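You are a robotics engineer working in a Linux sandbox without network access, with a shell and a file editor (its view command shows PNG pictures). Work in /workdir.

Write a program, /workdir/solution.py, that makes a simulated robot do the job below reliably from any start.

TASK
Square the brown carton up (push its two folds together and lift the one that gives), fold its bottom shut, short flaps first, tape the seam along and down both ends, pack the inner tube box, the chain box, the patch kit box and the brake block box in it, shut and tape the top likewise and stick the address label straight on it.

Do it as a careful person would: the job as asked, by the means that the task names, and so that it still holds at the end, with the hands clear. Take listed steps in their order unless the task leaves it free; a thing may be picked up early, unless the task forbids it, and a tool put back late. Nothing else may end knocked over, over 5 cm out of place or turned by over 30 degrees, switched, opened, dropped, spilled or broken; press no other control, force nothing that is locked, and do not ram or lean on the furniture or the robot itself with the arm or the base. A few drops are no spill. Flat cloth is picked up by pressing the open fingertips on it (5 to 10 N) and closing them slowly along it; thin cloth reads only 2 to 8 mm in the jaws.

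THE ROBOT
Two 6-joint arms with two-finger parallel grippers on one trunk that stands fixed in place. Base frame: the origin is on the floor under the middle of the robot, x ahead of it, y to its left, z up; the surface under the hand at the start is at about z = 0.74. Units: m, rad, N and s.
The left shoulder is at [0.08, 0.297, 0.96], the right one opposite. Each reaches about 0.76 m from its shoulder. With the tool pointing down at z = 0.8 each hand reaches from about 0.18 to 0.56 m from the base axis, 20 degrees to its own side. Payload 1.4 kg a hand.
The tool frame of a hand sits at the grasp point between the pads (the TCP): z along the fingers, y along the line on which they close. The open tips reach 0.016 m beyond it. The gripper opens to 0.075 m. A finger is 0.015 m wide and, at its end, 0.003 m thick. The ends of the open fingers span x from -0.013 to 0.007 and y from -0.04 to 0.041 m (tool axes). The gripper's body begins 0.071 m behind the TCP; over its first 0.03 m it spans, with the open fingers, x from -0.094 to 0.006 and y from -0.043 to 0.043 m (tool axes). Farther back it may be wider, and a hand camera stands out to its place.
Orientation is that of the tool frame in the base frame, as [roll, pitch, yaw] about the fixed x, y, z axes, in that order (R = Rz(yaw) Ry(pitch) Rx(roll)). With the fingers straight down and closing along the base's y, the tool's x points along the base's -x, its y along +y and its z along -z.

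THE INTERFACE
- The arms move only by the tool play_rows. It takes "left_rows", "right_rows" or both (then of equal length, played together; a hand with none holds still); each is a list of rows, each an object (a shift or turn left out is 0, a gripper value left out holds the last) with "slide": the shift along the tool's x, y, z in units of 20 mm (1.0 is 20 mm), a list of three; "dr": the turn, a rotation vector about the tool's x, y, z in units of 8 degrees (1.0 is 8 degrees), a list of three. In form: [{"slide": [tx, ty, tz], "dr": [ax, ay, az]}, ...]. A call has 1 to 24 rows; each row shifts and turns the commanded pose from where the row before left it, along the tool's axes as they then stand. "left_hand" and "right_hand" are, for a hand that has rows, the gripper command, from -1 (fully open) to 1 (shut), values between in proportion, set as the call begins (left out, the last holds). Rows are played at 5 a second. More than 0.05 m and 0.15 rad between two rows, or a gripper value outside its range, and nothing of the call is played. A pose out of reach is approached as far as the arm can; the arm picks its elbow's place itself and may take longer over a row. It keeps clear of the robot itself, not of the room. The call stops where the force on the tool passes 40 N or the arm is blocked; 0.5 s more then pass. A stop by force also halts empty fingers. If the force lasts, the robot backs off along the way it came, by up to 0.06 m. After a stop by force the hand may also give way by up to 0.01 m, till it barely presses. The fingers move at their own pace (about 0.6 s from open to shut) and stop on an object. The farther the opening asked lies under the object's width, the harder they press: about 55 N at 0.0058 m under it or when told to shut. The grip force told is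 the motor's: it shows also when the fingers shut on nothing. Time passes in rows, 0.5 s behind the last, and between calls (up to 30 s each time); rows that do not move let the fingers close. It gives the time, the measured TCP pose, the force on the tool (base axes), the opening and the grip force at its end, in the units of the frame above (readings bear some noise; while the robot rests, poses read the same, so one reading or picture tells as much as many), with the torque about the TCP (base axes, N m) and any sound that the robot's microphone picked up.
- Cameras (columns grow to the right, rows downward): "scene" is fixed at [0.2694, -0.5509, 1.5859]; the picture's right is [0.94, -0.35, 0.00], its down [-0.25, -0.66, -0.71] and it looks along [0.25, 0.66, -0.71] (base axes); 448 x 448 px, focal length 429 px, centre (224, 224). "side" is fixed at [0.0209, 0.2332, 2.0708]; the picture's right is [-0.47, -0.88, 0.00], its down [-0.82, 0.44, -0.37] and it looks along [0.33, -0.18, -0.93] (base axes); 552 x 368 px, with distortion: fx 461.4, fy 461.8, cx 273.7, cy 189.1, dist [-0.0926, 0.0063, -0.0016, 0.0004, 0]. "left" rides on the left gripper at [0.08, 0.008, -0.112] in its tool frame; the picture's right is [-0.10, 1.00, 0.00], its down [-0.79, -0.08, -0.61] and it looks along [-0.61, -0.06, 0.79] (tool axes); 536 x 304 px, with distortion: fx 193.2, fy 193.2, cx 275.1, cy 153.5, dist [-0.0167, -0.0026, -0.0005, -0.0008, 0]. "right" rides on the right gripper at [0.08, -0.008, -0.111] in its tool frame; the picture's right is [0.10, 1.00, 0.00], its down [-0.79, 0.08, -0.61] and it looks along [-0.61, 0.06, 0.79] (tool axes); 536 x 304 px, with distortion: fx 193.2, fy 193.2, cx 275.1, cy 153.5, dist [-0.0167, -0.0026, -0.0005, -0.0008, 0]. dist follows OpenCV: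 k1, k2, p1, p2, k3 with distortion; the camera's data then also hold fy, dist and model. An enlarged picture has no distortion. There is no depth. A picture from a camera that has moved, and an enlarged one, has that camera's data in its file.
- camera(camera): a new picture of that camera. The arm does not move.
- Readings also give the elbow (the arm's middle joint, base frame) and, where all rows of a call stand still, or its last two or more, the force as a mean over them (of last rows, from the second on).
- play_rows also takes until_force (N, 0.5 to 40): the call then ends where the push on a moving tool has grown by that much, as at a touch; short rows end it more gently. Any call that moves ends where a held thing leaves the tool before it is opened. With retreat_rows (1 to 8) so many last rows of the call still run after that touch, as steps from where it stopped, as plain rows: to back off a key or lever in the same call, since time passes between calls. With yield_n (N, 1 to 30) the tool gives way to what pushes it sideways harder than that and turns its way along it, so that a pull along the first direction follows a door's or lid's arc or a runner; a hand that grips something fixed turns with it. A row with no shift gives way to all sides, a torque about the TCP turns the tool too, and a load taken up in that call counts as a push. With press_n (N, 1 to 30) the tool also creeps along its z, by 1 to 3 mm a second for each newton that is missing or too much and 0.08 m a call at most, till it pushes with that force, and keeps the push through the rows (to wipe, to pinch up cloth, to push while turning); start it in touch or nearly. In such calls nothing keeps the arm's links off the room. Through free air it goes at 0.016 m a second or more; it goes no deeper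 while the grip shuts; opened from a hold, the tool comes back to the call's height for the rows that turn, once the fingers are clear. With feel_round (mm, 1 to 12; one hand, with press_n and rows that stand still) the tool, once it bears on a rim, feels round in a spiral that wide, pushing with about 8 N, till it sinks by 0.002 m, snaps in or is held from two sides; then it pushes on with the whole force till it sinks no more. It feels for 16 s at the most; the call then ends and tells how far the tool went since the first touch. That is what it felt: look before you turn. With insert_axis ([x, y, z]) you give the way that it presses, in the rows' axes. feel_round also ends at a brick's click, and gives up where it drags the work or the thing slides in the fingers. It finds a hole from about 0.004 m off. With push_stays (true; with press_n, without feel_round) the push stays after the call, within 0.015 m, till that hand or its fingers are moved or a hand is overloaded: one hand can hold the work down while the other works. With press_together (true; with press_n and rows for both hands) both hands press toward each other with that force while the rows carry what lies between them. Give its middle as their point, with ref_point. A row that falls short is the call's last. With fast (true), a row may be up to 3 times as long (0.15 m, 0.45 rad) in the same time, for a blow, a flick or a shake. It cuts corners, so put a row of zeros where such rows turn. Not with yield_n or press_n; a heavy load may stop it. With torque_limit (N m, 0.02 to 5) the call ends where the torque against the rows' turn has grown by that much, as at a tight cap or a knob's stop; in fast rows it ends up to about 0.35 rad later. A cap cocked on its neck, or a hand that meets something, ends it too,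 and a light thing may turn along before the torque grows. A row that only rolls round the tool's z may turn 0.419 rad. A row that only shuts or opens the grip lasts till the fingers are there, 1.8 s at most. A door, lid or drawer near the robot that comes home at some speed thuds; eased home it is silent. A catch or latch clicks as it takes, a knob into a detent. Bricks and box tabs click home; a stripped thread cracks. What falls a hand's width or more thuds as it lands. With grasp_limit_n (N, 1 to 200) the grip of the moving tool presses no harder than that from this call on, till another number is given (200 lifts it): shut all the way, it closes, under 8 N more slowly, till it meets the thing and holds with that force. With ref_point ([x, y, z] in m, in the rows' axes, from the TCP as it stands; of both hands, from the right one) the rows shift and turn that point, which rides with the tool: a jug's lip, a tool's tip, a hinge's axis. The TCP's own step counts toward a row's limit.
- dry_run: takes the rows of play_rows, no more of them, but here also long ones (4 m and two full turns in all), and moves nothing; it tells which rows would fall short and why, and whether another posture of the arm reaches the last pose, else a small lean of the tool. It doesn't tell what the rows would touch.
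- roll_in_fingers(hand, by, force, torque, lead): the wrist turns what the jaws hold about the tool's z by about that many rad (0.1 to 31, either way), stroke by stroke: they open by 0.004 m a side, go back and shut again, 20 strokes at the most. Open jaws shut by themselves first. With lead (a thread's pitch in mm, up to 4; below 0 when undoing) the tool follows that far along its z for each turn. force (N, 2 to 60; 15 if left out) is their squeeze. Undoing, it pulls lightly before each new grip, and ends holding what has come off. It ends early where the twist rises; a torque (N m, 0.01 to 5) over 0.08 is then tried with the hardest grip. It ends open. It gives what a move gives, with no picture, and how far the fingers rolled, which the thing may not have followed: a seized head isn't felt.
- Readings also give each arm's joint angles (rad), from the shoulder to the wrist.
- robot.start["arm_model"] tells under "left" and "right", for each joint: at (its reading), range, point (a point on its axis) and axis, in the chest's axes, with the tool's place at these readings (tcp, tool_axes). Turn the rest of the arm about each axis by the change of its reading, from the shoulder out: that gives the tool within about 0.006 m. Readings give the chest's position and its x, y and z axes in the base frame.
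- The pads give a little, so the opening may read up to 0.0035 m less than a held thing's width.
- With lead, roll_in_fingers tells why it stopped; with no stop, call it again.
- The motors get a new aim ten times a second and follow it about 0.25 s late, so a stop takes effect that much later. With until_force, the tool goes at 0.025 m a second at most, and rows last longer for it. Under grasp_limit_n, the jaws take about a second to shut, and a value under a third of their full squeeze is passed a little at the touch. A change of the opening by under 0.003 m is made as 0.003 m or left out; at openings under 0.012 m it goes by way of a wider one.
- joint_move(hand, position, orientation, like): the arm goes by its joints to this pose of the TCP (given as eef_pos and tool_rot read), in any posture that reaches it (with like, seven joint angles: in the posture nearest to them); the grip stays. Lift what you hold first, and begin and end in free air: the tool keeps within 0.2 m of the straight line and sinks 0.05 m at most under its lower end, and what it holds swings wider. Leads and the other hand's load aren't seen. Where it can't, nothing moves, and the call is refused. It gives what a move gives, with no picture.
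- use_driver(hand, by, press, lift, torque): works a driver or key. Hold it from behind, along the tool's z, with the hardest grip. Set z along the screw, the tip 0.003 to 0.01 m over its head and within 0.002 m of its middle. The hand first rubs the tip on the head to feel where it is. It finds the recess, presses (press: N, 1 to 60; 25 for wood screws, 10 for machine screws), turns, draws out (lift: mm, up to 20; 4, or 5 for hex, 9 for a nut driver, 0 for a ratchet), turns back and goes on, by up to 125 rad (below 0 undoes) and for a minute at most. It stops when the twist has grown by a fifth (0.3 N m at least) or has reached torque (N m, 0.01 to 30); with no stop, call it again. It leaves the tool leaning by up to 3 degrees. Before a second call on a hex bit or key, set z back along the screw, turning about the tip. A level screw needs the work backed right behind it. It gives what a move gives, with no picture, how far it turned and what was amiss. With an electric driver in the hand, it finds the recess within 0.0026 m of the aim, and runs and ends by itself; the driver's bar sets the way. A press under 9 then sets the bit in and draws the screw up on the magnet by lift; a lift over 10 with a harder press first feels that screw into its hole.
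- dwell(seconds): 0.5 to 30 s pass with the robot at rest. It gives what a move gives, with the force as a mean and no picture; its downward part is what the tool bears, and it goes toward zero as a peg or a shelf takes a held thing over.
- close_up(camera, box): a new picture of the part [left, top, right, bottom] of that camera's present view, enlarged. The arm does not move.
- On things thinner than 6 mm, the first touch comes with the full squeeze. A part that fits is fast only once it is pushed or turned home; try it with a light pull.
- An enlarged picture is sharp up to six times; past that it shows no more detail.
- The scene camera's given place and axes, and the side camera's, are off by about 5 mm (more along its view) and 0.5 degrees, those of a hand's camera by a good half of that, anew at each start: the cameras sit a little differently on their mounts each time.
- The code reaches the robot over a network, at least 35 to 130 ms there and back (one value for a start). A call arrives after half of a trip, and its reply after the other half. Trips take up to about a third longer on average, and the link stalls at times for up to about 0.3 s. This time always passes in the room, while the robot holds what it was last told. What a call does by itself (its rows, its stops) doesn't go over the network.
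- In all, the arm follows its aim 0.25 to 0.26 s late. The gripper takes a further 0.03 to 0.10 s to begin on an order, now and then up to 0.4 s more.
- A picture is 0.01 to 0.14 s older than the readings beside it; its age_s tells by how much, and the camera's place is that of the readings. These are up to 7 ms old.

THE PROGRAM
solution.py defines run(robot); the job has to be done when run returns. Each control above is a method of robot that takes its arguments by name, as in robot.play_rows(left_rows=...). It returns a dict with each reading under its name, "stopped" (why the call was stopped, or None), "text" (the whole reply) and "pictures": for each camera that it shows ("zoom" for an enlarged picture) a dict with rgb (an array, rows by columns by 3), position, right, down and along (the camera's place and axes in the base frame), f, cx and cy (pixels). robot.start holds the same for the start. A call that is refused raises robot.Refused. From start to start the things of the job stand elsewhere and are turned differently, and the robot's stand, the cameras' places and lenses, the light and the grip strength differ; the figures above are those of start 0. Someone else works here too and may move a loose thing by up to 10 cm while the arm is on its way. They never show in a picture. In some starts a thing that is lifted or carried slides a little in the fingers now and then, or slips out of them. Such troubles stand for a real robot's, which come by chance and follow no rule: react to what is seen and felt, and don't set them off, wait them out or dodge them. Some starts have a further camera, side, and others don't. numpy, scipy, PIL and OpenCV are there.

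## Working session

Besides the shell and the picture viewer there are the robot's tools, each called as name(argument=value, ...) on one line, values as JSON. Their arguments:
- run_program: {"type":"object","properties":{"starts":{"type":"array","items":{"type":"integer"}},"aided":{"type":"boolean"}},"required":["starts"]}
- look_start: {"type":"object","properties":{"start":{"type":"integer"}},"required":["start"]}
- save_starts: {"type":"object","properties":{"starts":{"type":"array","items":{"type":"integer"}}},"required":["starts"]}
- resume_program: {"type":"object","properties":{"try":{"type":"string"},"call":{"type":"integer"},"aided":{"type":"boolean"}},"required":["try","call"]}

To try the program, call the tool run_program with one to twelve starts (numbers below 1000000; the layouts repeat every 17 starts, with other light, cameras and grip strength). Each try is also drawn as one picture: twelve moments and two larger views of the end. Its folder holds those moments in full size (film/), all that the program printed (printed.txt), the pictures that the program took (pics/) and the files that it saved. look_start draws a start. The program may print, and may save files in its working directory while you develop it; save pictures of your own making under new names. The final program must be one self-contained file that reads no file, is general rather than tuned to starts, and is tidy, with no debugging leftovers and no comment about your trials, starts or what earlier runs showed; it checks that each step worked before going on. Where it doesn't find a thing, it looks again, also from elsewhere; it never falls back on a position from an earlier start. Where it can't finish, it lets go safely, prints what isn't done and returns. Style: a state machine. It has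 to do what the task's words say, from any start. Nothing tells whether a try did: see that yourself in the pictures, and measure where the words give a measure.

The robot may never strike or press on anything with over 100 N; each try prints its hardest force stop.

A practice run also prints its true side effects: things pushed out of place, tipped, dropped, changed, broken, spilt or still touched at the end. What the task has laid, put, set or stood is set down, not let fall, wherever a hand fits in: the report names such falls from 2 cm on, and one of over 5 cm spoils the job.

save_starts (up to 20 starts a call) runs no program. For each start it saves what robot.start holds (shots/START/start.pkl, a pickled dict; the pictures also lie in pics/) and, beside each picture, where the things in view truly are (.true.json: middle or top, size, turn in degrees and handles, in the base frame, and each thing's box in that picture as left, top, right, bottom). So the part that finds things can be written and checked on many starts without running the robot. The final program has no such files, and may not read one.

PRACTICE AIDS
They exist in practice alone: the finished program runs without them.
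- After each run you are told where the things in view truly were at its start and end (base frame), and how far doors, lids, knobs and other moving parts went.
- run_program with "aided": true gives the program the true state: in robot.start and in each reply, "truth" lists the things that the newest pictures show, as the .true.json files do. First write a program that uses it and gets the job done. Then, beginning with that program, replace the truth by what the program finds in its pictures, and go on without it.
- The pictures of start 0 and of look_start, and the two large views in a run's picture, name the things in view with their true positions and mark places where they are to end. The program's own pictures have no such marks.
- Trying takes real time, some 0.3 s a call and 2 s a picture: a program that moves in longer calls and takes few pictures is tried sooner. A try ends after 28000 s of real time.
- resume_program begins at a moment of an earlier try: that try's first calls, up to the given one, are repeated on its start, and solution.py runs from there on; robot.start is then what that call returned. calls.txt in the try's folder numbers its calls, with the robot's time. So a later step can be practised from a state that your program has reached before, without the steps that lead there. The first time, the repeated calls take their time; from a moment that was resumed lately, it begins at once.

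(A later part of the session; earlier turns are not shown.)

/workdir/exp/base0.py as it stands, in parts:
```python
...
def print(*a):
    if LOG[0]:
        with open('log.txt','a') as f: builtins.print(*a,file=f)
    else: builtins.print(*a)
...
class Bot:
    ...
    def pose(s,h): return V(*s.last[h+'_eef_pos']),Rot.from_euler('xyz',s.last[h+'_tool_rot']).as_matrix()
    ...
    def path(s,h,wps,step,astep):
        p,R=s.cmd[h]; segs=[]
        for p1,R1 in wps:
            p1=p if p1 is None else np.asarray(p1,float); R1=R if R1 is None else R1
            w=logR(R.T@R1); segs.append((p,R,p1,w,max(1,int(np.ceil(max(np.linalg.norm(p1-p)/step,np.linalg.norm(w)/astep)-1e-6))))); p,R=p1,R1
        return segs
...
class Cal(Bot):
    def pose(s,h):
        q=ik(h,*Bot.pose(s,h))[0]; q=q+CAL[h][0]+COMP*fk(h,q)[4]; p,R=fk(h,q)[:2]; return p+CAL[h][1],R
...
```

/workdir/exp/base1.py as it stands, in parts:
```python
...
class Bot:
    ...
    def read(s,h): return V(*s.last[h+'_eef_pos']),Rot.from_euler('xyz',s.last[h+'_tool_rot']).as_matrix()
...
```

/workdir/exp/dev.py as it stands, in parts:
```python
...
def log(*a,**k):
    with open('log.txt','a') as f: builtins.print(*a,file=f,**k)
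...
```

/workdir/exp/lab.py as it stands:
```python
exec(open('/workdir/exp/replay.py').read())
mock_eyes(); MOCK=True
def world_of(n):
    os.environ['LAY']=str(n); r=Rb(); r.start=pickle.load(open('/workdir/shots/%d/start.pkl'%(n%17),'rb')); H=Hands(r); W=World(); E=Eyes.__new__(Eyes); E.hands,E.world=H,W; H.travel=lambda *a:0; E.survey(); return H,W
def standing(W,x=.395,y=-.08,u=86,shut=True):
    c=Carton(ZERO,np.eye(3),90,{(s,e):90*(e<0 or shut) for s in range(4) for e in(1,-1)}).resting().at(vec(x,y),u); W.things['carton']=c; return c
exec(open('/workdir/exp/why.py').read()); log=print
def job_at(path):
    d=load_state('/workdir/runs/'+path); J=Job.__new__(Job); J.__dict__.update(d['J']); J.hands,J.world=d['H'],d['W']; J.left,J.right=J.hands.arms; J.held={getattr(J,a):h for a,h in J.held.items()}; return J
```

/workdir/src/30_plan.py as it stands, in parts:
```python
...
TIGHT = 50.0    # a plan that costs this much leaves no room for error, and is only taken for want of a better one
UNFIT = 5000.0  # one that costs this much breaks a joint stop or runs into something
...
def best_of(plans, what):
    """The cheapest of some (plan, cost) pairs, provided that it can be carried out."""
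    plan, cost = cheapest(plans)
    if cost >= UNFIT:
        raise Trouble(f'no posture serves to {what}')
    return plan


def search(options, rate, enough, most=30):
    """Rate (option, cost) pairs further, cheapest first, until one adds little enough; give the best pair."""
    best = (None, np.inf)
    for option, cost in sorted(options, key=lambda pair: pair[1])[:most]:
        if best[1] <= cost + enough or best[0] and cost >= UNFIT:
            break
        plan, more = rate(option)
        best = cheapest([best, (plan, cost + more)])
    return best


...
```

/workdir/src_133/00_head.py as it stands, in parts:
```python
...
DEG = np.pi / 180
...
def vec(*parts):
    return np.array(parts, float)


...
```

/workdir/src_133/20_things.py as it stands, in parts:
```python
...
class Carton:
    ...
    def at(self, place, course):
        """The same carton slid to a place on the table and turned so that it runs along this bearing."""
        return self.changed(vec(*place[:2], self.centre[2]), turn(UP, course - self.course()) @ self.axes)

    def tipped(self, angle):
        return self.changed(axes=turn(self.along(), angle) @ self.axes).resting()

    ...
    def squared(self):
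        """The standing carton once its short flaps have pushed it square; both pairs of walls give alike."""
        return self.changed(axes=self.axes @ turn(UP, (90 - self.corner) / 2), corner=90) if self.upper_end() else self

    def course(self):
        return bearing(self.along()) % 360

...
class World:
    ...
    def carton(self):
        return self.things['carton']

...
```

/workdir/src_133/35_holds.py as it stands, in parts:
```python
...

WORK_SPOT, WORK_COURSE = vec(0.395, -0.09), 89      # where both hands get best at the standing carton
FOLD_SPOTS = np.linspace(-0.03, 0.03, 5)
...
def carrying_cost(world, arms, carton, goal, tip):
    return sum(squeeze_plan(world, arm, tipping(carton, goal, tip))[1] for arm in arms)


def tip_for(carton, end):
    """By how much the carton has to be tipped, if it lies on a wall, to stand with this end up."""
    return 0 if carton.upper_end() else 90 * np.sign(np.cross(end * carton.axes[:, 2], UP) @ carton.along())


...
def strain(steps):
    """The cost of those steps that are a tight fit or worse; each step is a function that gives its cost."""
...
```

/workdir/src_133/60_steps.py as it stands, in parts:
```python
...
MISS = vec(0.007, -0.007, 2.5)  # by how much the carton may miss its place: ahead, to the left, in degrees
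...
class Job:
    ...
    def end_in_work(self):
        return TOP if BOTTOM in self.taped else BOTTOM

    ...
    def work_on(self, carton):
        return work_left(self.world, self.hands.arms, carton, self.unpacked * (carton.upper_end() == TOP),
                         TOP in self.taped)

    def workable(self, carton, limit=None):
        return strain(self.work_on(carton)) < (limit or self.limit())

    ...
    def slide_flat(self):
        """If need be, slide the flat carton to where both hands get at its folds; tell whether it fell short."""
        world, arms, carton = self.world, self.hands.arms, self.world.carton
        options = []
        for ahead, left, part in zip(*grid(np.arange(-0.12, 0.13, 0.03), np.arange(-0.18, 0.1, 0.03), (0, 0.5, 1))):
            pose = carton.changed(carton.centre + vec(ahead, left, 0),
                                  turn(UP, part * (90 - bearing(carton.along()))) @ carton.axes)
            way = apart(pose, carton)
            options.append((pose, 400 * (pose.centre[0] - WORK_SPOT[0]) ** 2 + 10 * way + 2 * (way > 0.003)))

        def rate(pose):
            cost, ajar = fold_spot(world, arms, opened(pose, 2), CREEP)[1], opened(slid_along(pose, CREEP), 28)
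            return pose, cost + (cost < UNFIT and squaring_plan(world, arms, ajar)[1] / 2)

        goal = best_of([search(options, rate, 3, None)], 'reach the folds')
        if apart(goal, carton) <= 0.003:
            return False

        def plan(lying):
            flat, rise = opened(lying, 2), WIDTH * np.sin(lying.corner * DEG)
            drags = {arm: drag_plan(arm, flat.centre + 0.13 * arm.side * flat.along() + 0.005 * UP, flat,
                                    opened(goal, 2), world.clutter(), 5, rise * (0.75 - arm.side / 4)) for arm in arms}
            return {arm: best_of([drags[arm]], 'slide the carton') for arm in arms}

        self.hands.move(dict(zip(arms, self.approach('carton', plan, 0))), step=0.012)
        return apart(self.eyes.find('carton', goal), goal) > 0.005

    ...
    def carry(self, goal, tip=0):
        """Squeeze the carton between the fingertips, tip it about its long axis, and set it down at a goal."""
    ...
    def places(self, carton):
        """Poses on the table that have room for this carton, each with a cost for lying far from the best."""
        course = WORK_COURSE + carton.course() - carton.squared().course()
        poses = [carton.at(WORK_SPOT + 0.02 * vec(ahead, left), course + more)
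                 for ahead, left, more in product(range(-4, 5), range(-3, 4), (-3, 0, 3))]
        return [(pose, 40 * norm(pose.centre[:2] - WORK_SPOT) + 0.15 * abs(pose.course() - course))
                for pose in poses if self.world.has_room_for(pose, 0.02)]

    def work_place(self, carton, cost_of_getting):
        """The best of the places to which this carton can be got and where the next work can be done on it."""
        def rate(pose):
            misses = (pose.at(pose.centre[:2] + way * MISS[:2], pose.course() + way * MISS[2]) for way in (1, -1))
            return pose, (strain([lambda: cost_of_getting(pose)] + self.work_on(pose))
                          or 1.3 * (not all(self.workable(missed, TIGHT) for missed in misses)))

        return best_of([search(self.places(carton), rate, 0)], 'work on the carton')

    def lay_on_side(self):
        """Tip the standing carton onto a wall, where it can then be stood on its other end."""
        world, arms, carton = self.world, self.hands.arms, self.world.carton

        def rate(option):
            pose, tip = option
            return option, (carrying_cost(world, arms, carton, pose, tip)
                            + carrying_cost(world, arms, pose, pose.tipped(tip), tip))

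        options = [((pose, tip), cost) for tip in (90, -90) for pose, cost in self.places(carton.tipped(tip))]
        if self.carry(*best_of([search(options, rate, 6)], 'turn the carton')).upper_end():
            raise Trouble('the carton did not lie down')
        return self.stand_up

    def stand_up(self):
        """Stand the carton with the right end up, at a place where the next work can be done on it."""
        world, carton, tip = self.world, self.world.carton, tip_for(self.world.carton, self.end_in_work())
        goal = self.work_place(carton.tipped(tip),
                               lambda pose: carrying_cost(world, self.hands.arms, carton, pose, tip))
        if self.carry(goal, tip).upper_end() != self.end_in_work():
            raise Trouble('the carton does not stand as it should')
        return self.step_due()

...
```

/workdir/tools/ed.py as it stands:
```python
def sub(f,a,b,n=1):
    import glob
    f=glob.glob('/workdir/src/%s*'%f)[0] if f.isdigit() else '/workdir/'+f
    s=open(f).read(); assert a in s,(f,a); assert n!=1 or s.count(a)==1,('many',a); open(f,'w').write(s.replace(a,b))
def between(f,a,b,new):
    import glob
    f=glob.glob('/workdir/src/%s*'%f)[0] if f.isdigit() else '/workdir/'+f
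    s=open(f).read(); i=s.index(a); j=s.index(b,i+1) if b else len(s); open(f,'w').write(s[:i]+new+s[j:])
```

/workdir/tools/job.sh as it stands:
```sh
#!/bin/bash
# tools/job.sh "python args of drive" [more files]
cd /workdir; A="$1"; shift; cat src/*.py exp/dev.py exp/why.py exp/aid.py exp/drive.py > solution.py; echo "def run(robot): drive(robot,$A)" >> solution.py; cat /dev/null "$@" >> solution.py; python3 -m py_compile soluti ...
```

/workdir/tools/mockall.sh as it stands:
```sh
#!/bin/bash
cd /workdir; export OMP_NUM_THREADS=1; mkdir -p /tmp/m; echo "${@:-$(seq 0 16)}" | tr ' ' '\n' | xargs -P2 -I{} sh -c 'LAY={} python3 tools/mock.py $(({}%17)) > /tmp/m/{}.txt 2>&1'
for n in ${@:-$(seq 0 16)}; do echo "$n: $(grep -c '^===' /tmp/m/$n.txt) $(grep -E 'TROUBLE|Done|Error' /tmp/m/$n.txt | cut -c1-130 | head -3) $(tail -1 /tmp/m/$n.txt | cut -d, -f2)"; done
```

```bash
cd /workdir/tools; python3 - <<'EOF'
from ed import *
sub('35','vec(0.395, -0.09), 89 ','vec(0.395, -0.09), 91 ')
sub('60','range(-3, 4), (-3, 0, 3))','range(-3, 4), (-5, -2.5, 0))')
EOF
cd ..; cat > exp/t.py <<'EOF'
import sys,re
exec(open('/workdir/exp/lab.py').read()); log=lambda *a:0
for run in sys.argv[1:]:
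    run=os.path.basename(run); L=open('/workdir/runs/%s/log.txt'%run).read(); out=[]
    for m in re.findall(r'=== #(\d+) stand_up',L)[:2]:
        J=job_at('%s/state%s.pkl'%(run,m)); c=J.world.carton; tip=tip_for(c,J.end_in_work()); t=time.time()
        g=J.work_place(c.tipped(tip),lambda pose: carrying_cost(J.world,J.hands.arms,c,pose,tip))
        out.append('%.3f %.3f %.1f (%.0fs)'%(*g.centre[:2],g.squared().course(),time.time()-t))
    print(run,*out,flush=True)
EOF
export OMP_NUM_THREADS=1; (python3 exp/t.py runs/131_* > /tmp/a.txt 2>&1 &  python3 exp/t.py runs/133_start15[349] runs/130_start14[34] > /tmp/b.txt 2>&1; wait); cat /tmp/a.txt /tmp/b.txt | cut -c1-200
```

```text
131_start148 0.395 -0.090 86.0 (14s) 0.395 -0.090 91.0 (7s)
131_start149 0.395 -0.090 86.0 (13s) 0.395 -0.090 91.0 (7s)
131_start150 0.395 -0.090 86.0 (15s) 0.395 -0.090 91.0 (8s)
131_start151 0.395 -0.090 88.5 (11s) 0.395 -0.090 91.0 (9s)
131_start155 0.395 -0.090 91.0 (7s) 0.395 -0.090 91.0 (12s)
131_start172 0.395 -0.090 88.5 (13s) 0.395 -0.090 91.0 (12s)
133_start153 0.375 -0.070 88.5 (31s) 0.395 -0.090 91.0 (7s)
Traceback (most recent call last):
  File "/workdir/exp/t.py", line 7, in <module>
    g=J.work_place(c.tipped(tip),lambda pose: carrying_cost(J.world,J.hands.arms,c,pose,tip))
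  File "<string>", line 2538, in work_place
  File "<string>", line 649, in best_of
Trouble: no posture serves to work on the carton
```

```bash
cd /workdir; sed -n 14,30p runs/133_start154/log.txt | cut -c1-150; cat > exp/t2.py <<'EOF'
import sys,re
exec(open('/workdir/exp/lab.py').read()); log=lambda *a:0
run='133_start154'; L=open('/workdir/runs/%s/log.txt'%run).read()
m=re.findall(r'=== #(\d+) stand_up',L)[0]
J=job_at('%s/state%s.pkl'%(run,m)); W=J.world; c=W.carton; tip=tip_for(c,J.end_in_work()); t=c.tipped(tip)
print([np.round(a.offset/DEG,1) for a in J.hands.arms],W.table_edge)
for x,y in ((.335,-.09),(.355,-.09),(.355,-.05),(.375,-.07),(.375,-.09),(.395,-.05),(.395,-.09),(.415,-.09)):
    print(x,y,[ (u,round(min(999,carrying_cost(W,J.hands.arms,c,p,tip))),*[round(min(s(),9999)) for s in J.work_on(p)]) for u in (83,86,88.5,91) for p in [t.at(vec(x,y),u+t.course()-t.squared().course())]])
EOF
OMP_NUM_THREADS=1 python3 exp/t2.py
```

```text
#140 squeeze_folds carton 0.354 -0.085 0.785 u87 z0.00 th31  | off 12 slr 7.09/0.03 0s -0 -0 -0 yaw+0.4 th-0  
=== #140 square_up t=223 cpu=84 
#150 square_up carton 0.354 -0.085 0.785 u87 z0.00 th31  | off 0 slr 6.95/0.04 0s -0 +0 -0 yaw+0.4 th-0  
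#160 square_up carton 0.355 -0.081 0.823 u86 z0.00 th79  | off 5 slr 6.59/0.06 0s -1 -0 -1 yaw+0.2 th-1  
=== #160 stand_up t=266 cpu=88 
#171 carry carton 0.355 -0.081 0.823 u86 z0.00 th79  | off 1 slr 9.79/0.15 0s -1 -1 -1 yaw+0.1 th-1 B0+4 
#178 carry carton 0.374 -0.072 0.871 u90 z-1.00 th86  | off 4 slr 8.21/0.12 0s +0 -1 -1 yaw+1.0 th-2 B1+4 
=== #178 fold_short_flaps t=319 cpu=107 
#185 fold_short_flaps carton 0.374 -0.072 0.871 u90 z-1.00 th86  | off 6 slr 5.89/0.14 1s -3 +2 -1 yaw+0.3 th+0 T3+3 B3+7 
#189 fold_short_flaps carton 0.375 -0.073 0.871 u90 z-1.00 th86 B0=16 B2=18 T3=3 | off 4 slr 5.62/0.13 1s -3 +0 -1 yaw+0.3 th-0 B2-5 B3+8 <<<<8
#195 confirm carton 0.377 -0.073 0.871 u90 z-1.00 th88 T0=2 B0=65 B2=103 | off 11 slr 4.61/0.19 1s +2 +0 -1 yaw+1.3 th+0 B1+5 T3-3 B3+5 
#206 confirm carton 0.376 -0.074 0.871 u90 z-1.00 th88 B0=103 B2=103 | off 3 slr 6.69/0.06 0s +1 -1 -1 yaw+1.4 th-0 B1+4 T3+5 B3+4 
=== #206 fold_long_flaps t=373 cpu=114 
#212 pinch carton 0.375 -0.074 0.871 u90 z-1.00 th88 B0=103 B2=103 | off 3 slr 6.53/0.08 0s +1 +1 -1 yaw+0.8 th-0 B0+6 B1-3 T3+5 
#217 pinch carton 0.375 -0.074 0.871 u90 z-1.00 th88 B0=103 B2=103 | off 2 slr 6.14/0.07 0s +0 +2 -1 yaw+1.1 th+0 B0+9 T1+3 T3+5 
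#225 fold_long_flaps carton 0.371 -0.073 0.872 u90 z-1.00 th88 B0=87 B1=64 B2=89 T3=5 | off 9 slr 4.14/0.10 1s -3 +0 -1 yaw+0.4 th+1 B3+5 
#232 pinch carton 0.371 -0.073 0.872 u90 z-1.00 th88 T0=3 B0=87 B1=64 B2=89 T3=5 | off 1 slr 3.20/0.10 1s -2 -0 -1 yaw+0.6 th+1  
[array([ 0.7,  0.3,  0.1, -0.9, -1.2, -0.6]), array([ 0.8,  0.6, -0.5,  2.5,  1.5,  1.2])] 0.21500000000000027
0.335 -0.09 [(83, 1, 3, 10), (86, 2, 7587, 10), (88.5, 2, 7619, 10), (91, 58, 9999, 11)]
0.355 -0.09 [(83, 2, 2, 10), (86, 2, 2, 10), (88.5, 65, 80, 10), (91, 999, 7609, 11)]
0.355 -0.05 [(83, 1, 105, 10), (86, 2, 106, 11), (88.5, 2, 7607, 11), (91, 58, 7669, 11)]
0.375 -0.07 [(83, 2, 3, 11), (86, 58, 2, 10), (88.5, 999, 2, 11), (91, 999, 3, 11)]
0.375 -0.09 [(83, 2, 3, 10), (86, 999, 2, 10), (88.5, 999, 2, 10), (91, 999, 78, 11)]
0.395 -0.05 [(83, 3, 105, 11), (86, 999, 79, 11), (88.5, 999, 79, 12), (91, 999, 3, 11)]
0.395 -0.09 [(83, 999, 2, 10), (86, 999, 1, 10), (88.5, 999, 1, 10), (91, 999, 1, 11)]
0.415 -0.09 [(83, 999, 2, 11), (86, 999, 1, 10), (88.5, 999, 1, 11), (91, 999, 1, 11)]
```

```bash
cd /workdir/tools; grep -n "search(" ../src/*.py | cut -c1-150; python3 - <<'EOF'
from ed import *
sub('30','''    """Rate (option, cost) pairs further, cheapest first, until one adds little enough; give the best pair."""
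    best = (None, np.inf)
    for option, cost in sorted(options, key=lambda pair: pair[1])[:most]:
        if best[1] <= cost + enough or best[0] and cost >= UNFIT:
''','''    """Rate (option, cost) pairs further, cheapest first, until one adds little enough; give the best pair.

    More than the most are rated only while none of them can be carried out.
    """
    best = (None, np.inf)
    for count, (option, cost) in enumerate(sorted(options, key=lambda pair: pair[1])):
        if best[1] <= cost + enough or best[0] and cost >= UNFIT or count >= most and best[1] < UNFIT:
''')
sub('60','search(options, rate, 3, None)','search(options, rate, 3, len(options))')
between('60','    def work_place(','    def lay_on_side(','''    def work_place(self, carton, cost_of_getting, detour=np.inf):
        """The best of the places to which this carton can be got and where the next work can be done on it.

        At the cost of a detour, one will do from which it has to be shifted on.
        """
        def working(pose):
            misses = (pose.at(pose.centre[:2] + way * MISS[:2], pose.course() + way * MISS[2]) for way in (1, -1))
            return strain(self.work_on(pose)) or 1.3 * (not all(self.workable(missed, TIGHT) for missed in misses))

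        def rate(pose):
            getting = strain([lambda: cost_of_getting(pose)])
            return pose, getting + (getting < UNFIT and min(working(pose), detour))

        return best_of([search(self.places(carton), rate, 0, 60)], 'work on the carton')

''')
sub('60','range(-3, 4), (-5, -2.5, 0))','range(-3, 4), (-8, -5, -2.5, 0))')
between('60','        goal = self.work_place(carton.tipped(tip),','        if self.carry(goal, tip)','''        goal = self.work_place(carton.tipped(tip),
                               lambda pose: carrying_cost(world, self.hands.arms, carton, pose, tip), 3 if tip else np.inf)
''')
sub('60','''        world, carton, tip = self.world, self.world.carton, tip_for(self.world.carton, self.end_in_work())
        goal = self.work_place(carton.tipped(tip),
                               lambda pose: carrying_cost(world, self.hands.arms, carton, pose, tip), 3 if tip else np.inf)
''','''        world, arms, carton = self.world, self.hands.arms, self.world.carton
        tip = tip_for(carton, self.end_in_work())
        goal = self.work_place(carton.tipped(tip), lambda pose: carrying_cost(world, arms, carton, pose, tip),
                               3 if tip else np.inf)
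''')
EOF
cd ..; export OMP_NUM_THREADS=1; (python3 exp/t.py runs/133_start15[49] runs/130_start155 > /tmp/a.txt 2>&1 &  python3 exp/t.py runs/133_start153 runs/130_start14[36] > /tmp/b.txt 2>&1; wait); cat /tmp/a.txt /tmp/b.txt | cut -c1-200
```

```text
../src/30_plan.py:135:def search(options, rate, enough, most=30):
../src/35_holds.py:117:    return search([(slid_along(carton, -shift), 60 * shift) for shift in (0, 0.025, 0.05, 0.075, 0.1)], rate, 4)
../src/35_holds.py:286:    return search([(angle, (68 - angle) / 2) for angle in (68, 63, 58)], lambda angle: bend_plan(
../src/35_holds.py:386:    return search(options, lambda option: (option[:2], brace_plan(world, left, lid, option[2])[1]), 2.5)
../src/35_holds.py:495:    (way, goal), cost = search(options, rate, 1)
../src/35_holds.py:557:    return search(options, lambda option: (option, laying_plan(world, arms, carton, option[0])[1]), 3)
../src/60_steps.py:288:        goal = best_of([search(options, rate, 3, None)], 'reach the folds')
../src/60_steps.py:407:        return best_of([search(self.places(carton), rate, 0)], 'work on the carton')
../src/60_steps.py:419:        if self.carry(*best_of([search(options, rate, 6)], 'turn the carton')).upper_end():
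133_start154 0.375 -0.090 83.0 (70s) 0.395 -0.090 91.0 (11s)
133_start159 0.395 -0.090 86.0 (16s) 0.395 -0.090 91.0 (8s)
130_start155 0.395 -0.070 88.5 (37s) 0.395 -0.090 91.0 (12s)
133_start153 0.375 -0.070 88.5 (43s) 0.395 -0.090 91.0 (7s)
130_start143 0.395 -0.090 86.0 (15s) 0.395 -0.090 91.0 (8s)
130_start146 0.395 -0.090 83.0 (197s) 0.395 -0.090 88.5 (19s)
```

```bash
cd /workdir; tools/job.sh "None,troubles=0"; tools/mockall.sh 1 10; cp -r src src_134; tools/job.sh "None,troubles=7"; rm -rf runs/133_start15[2678] runs/133_start16*
```

```text
1: 32 PRINT Done.  cpu 89.8
10: 31 PRINT Done.  cpu 74.9
```

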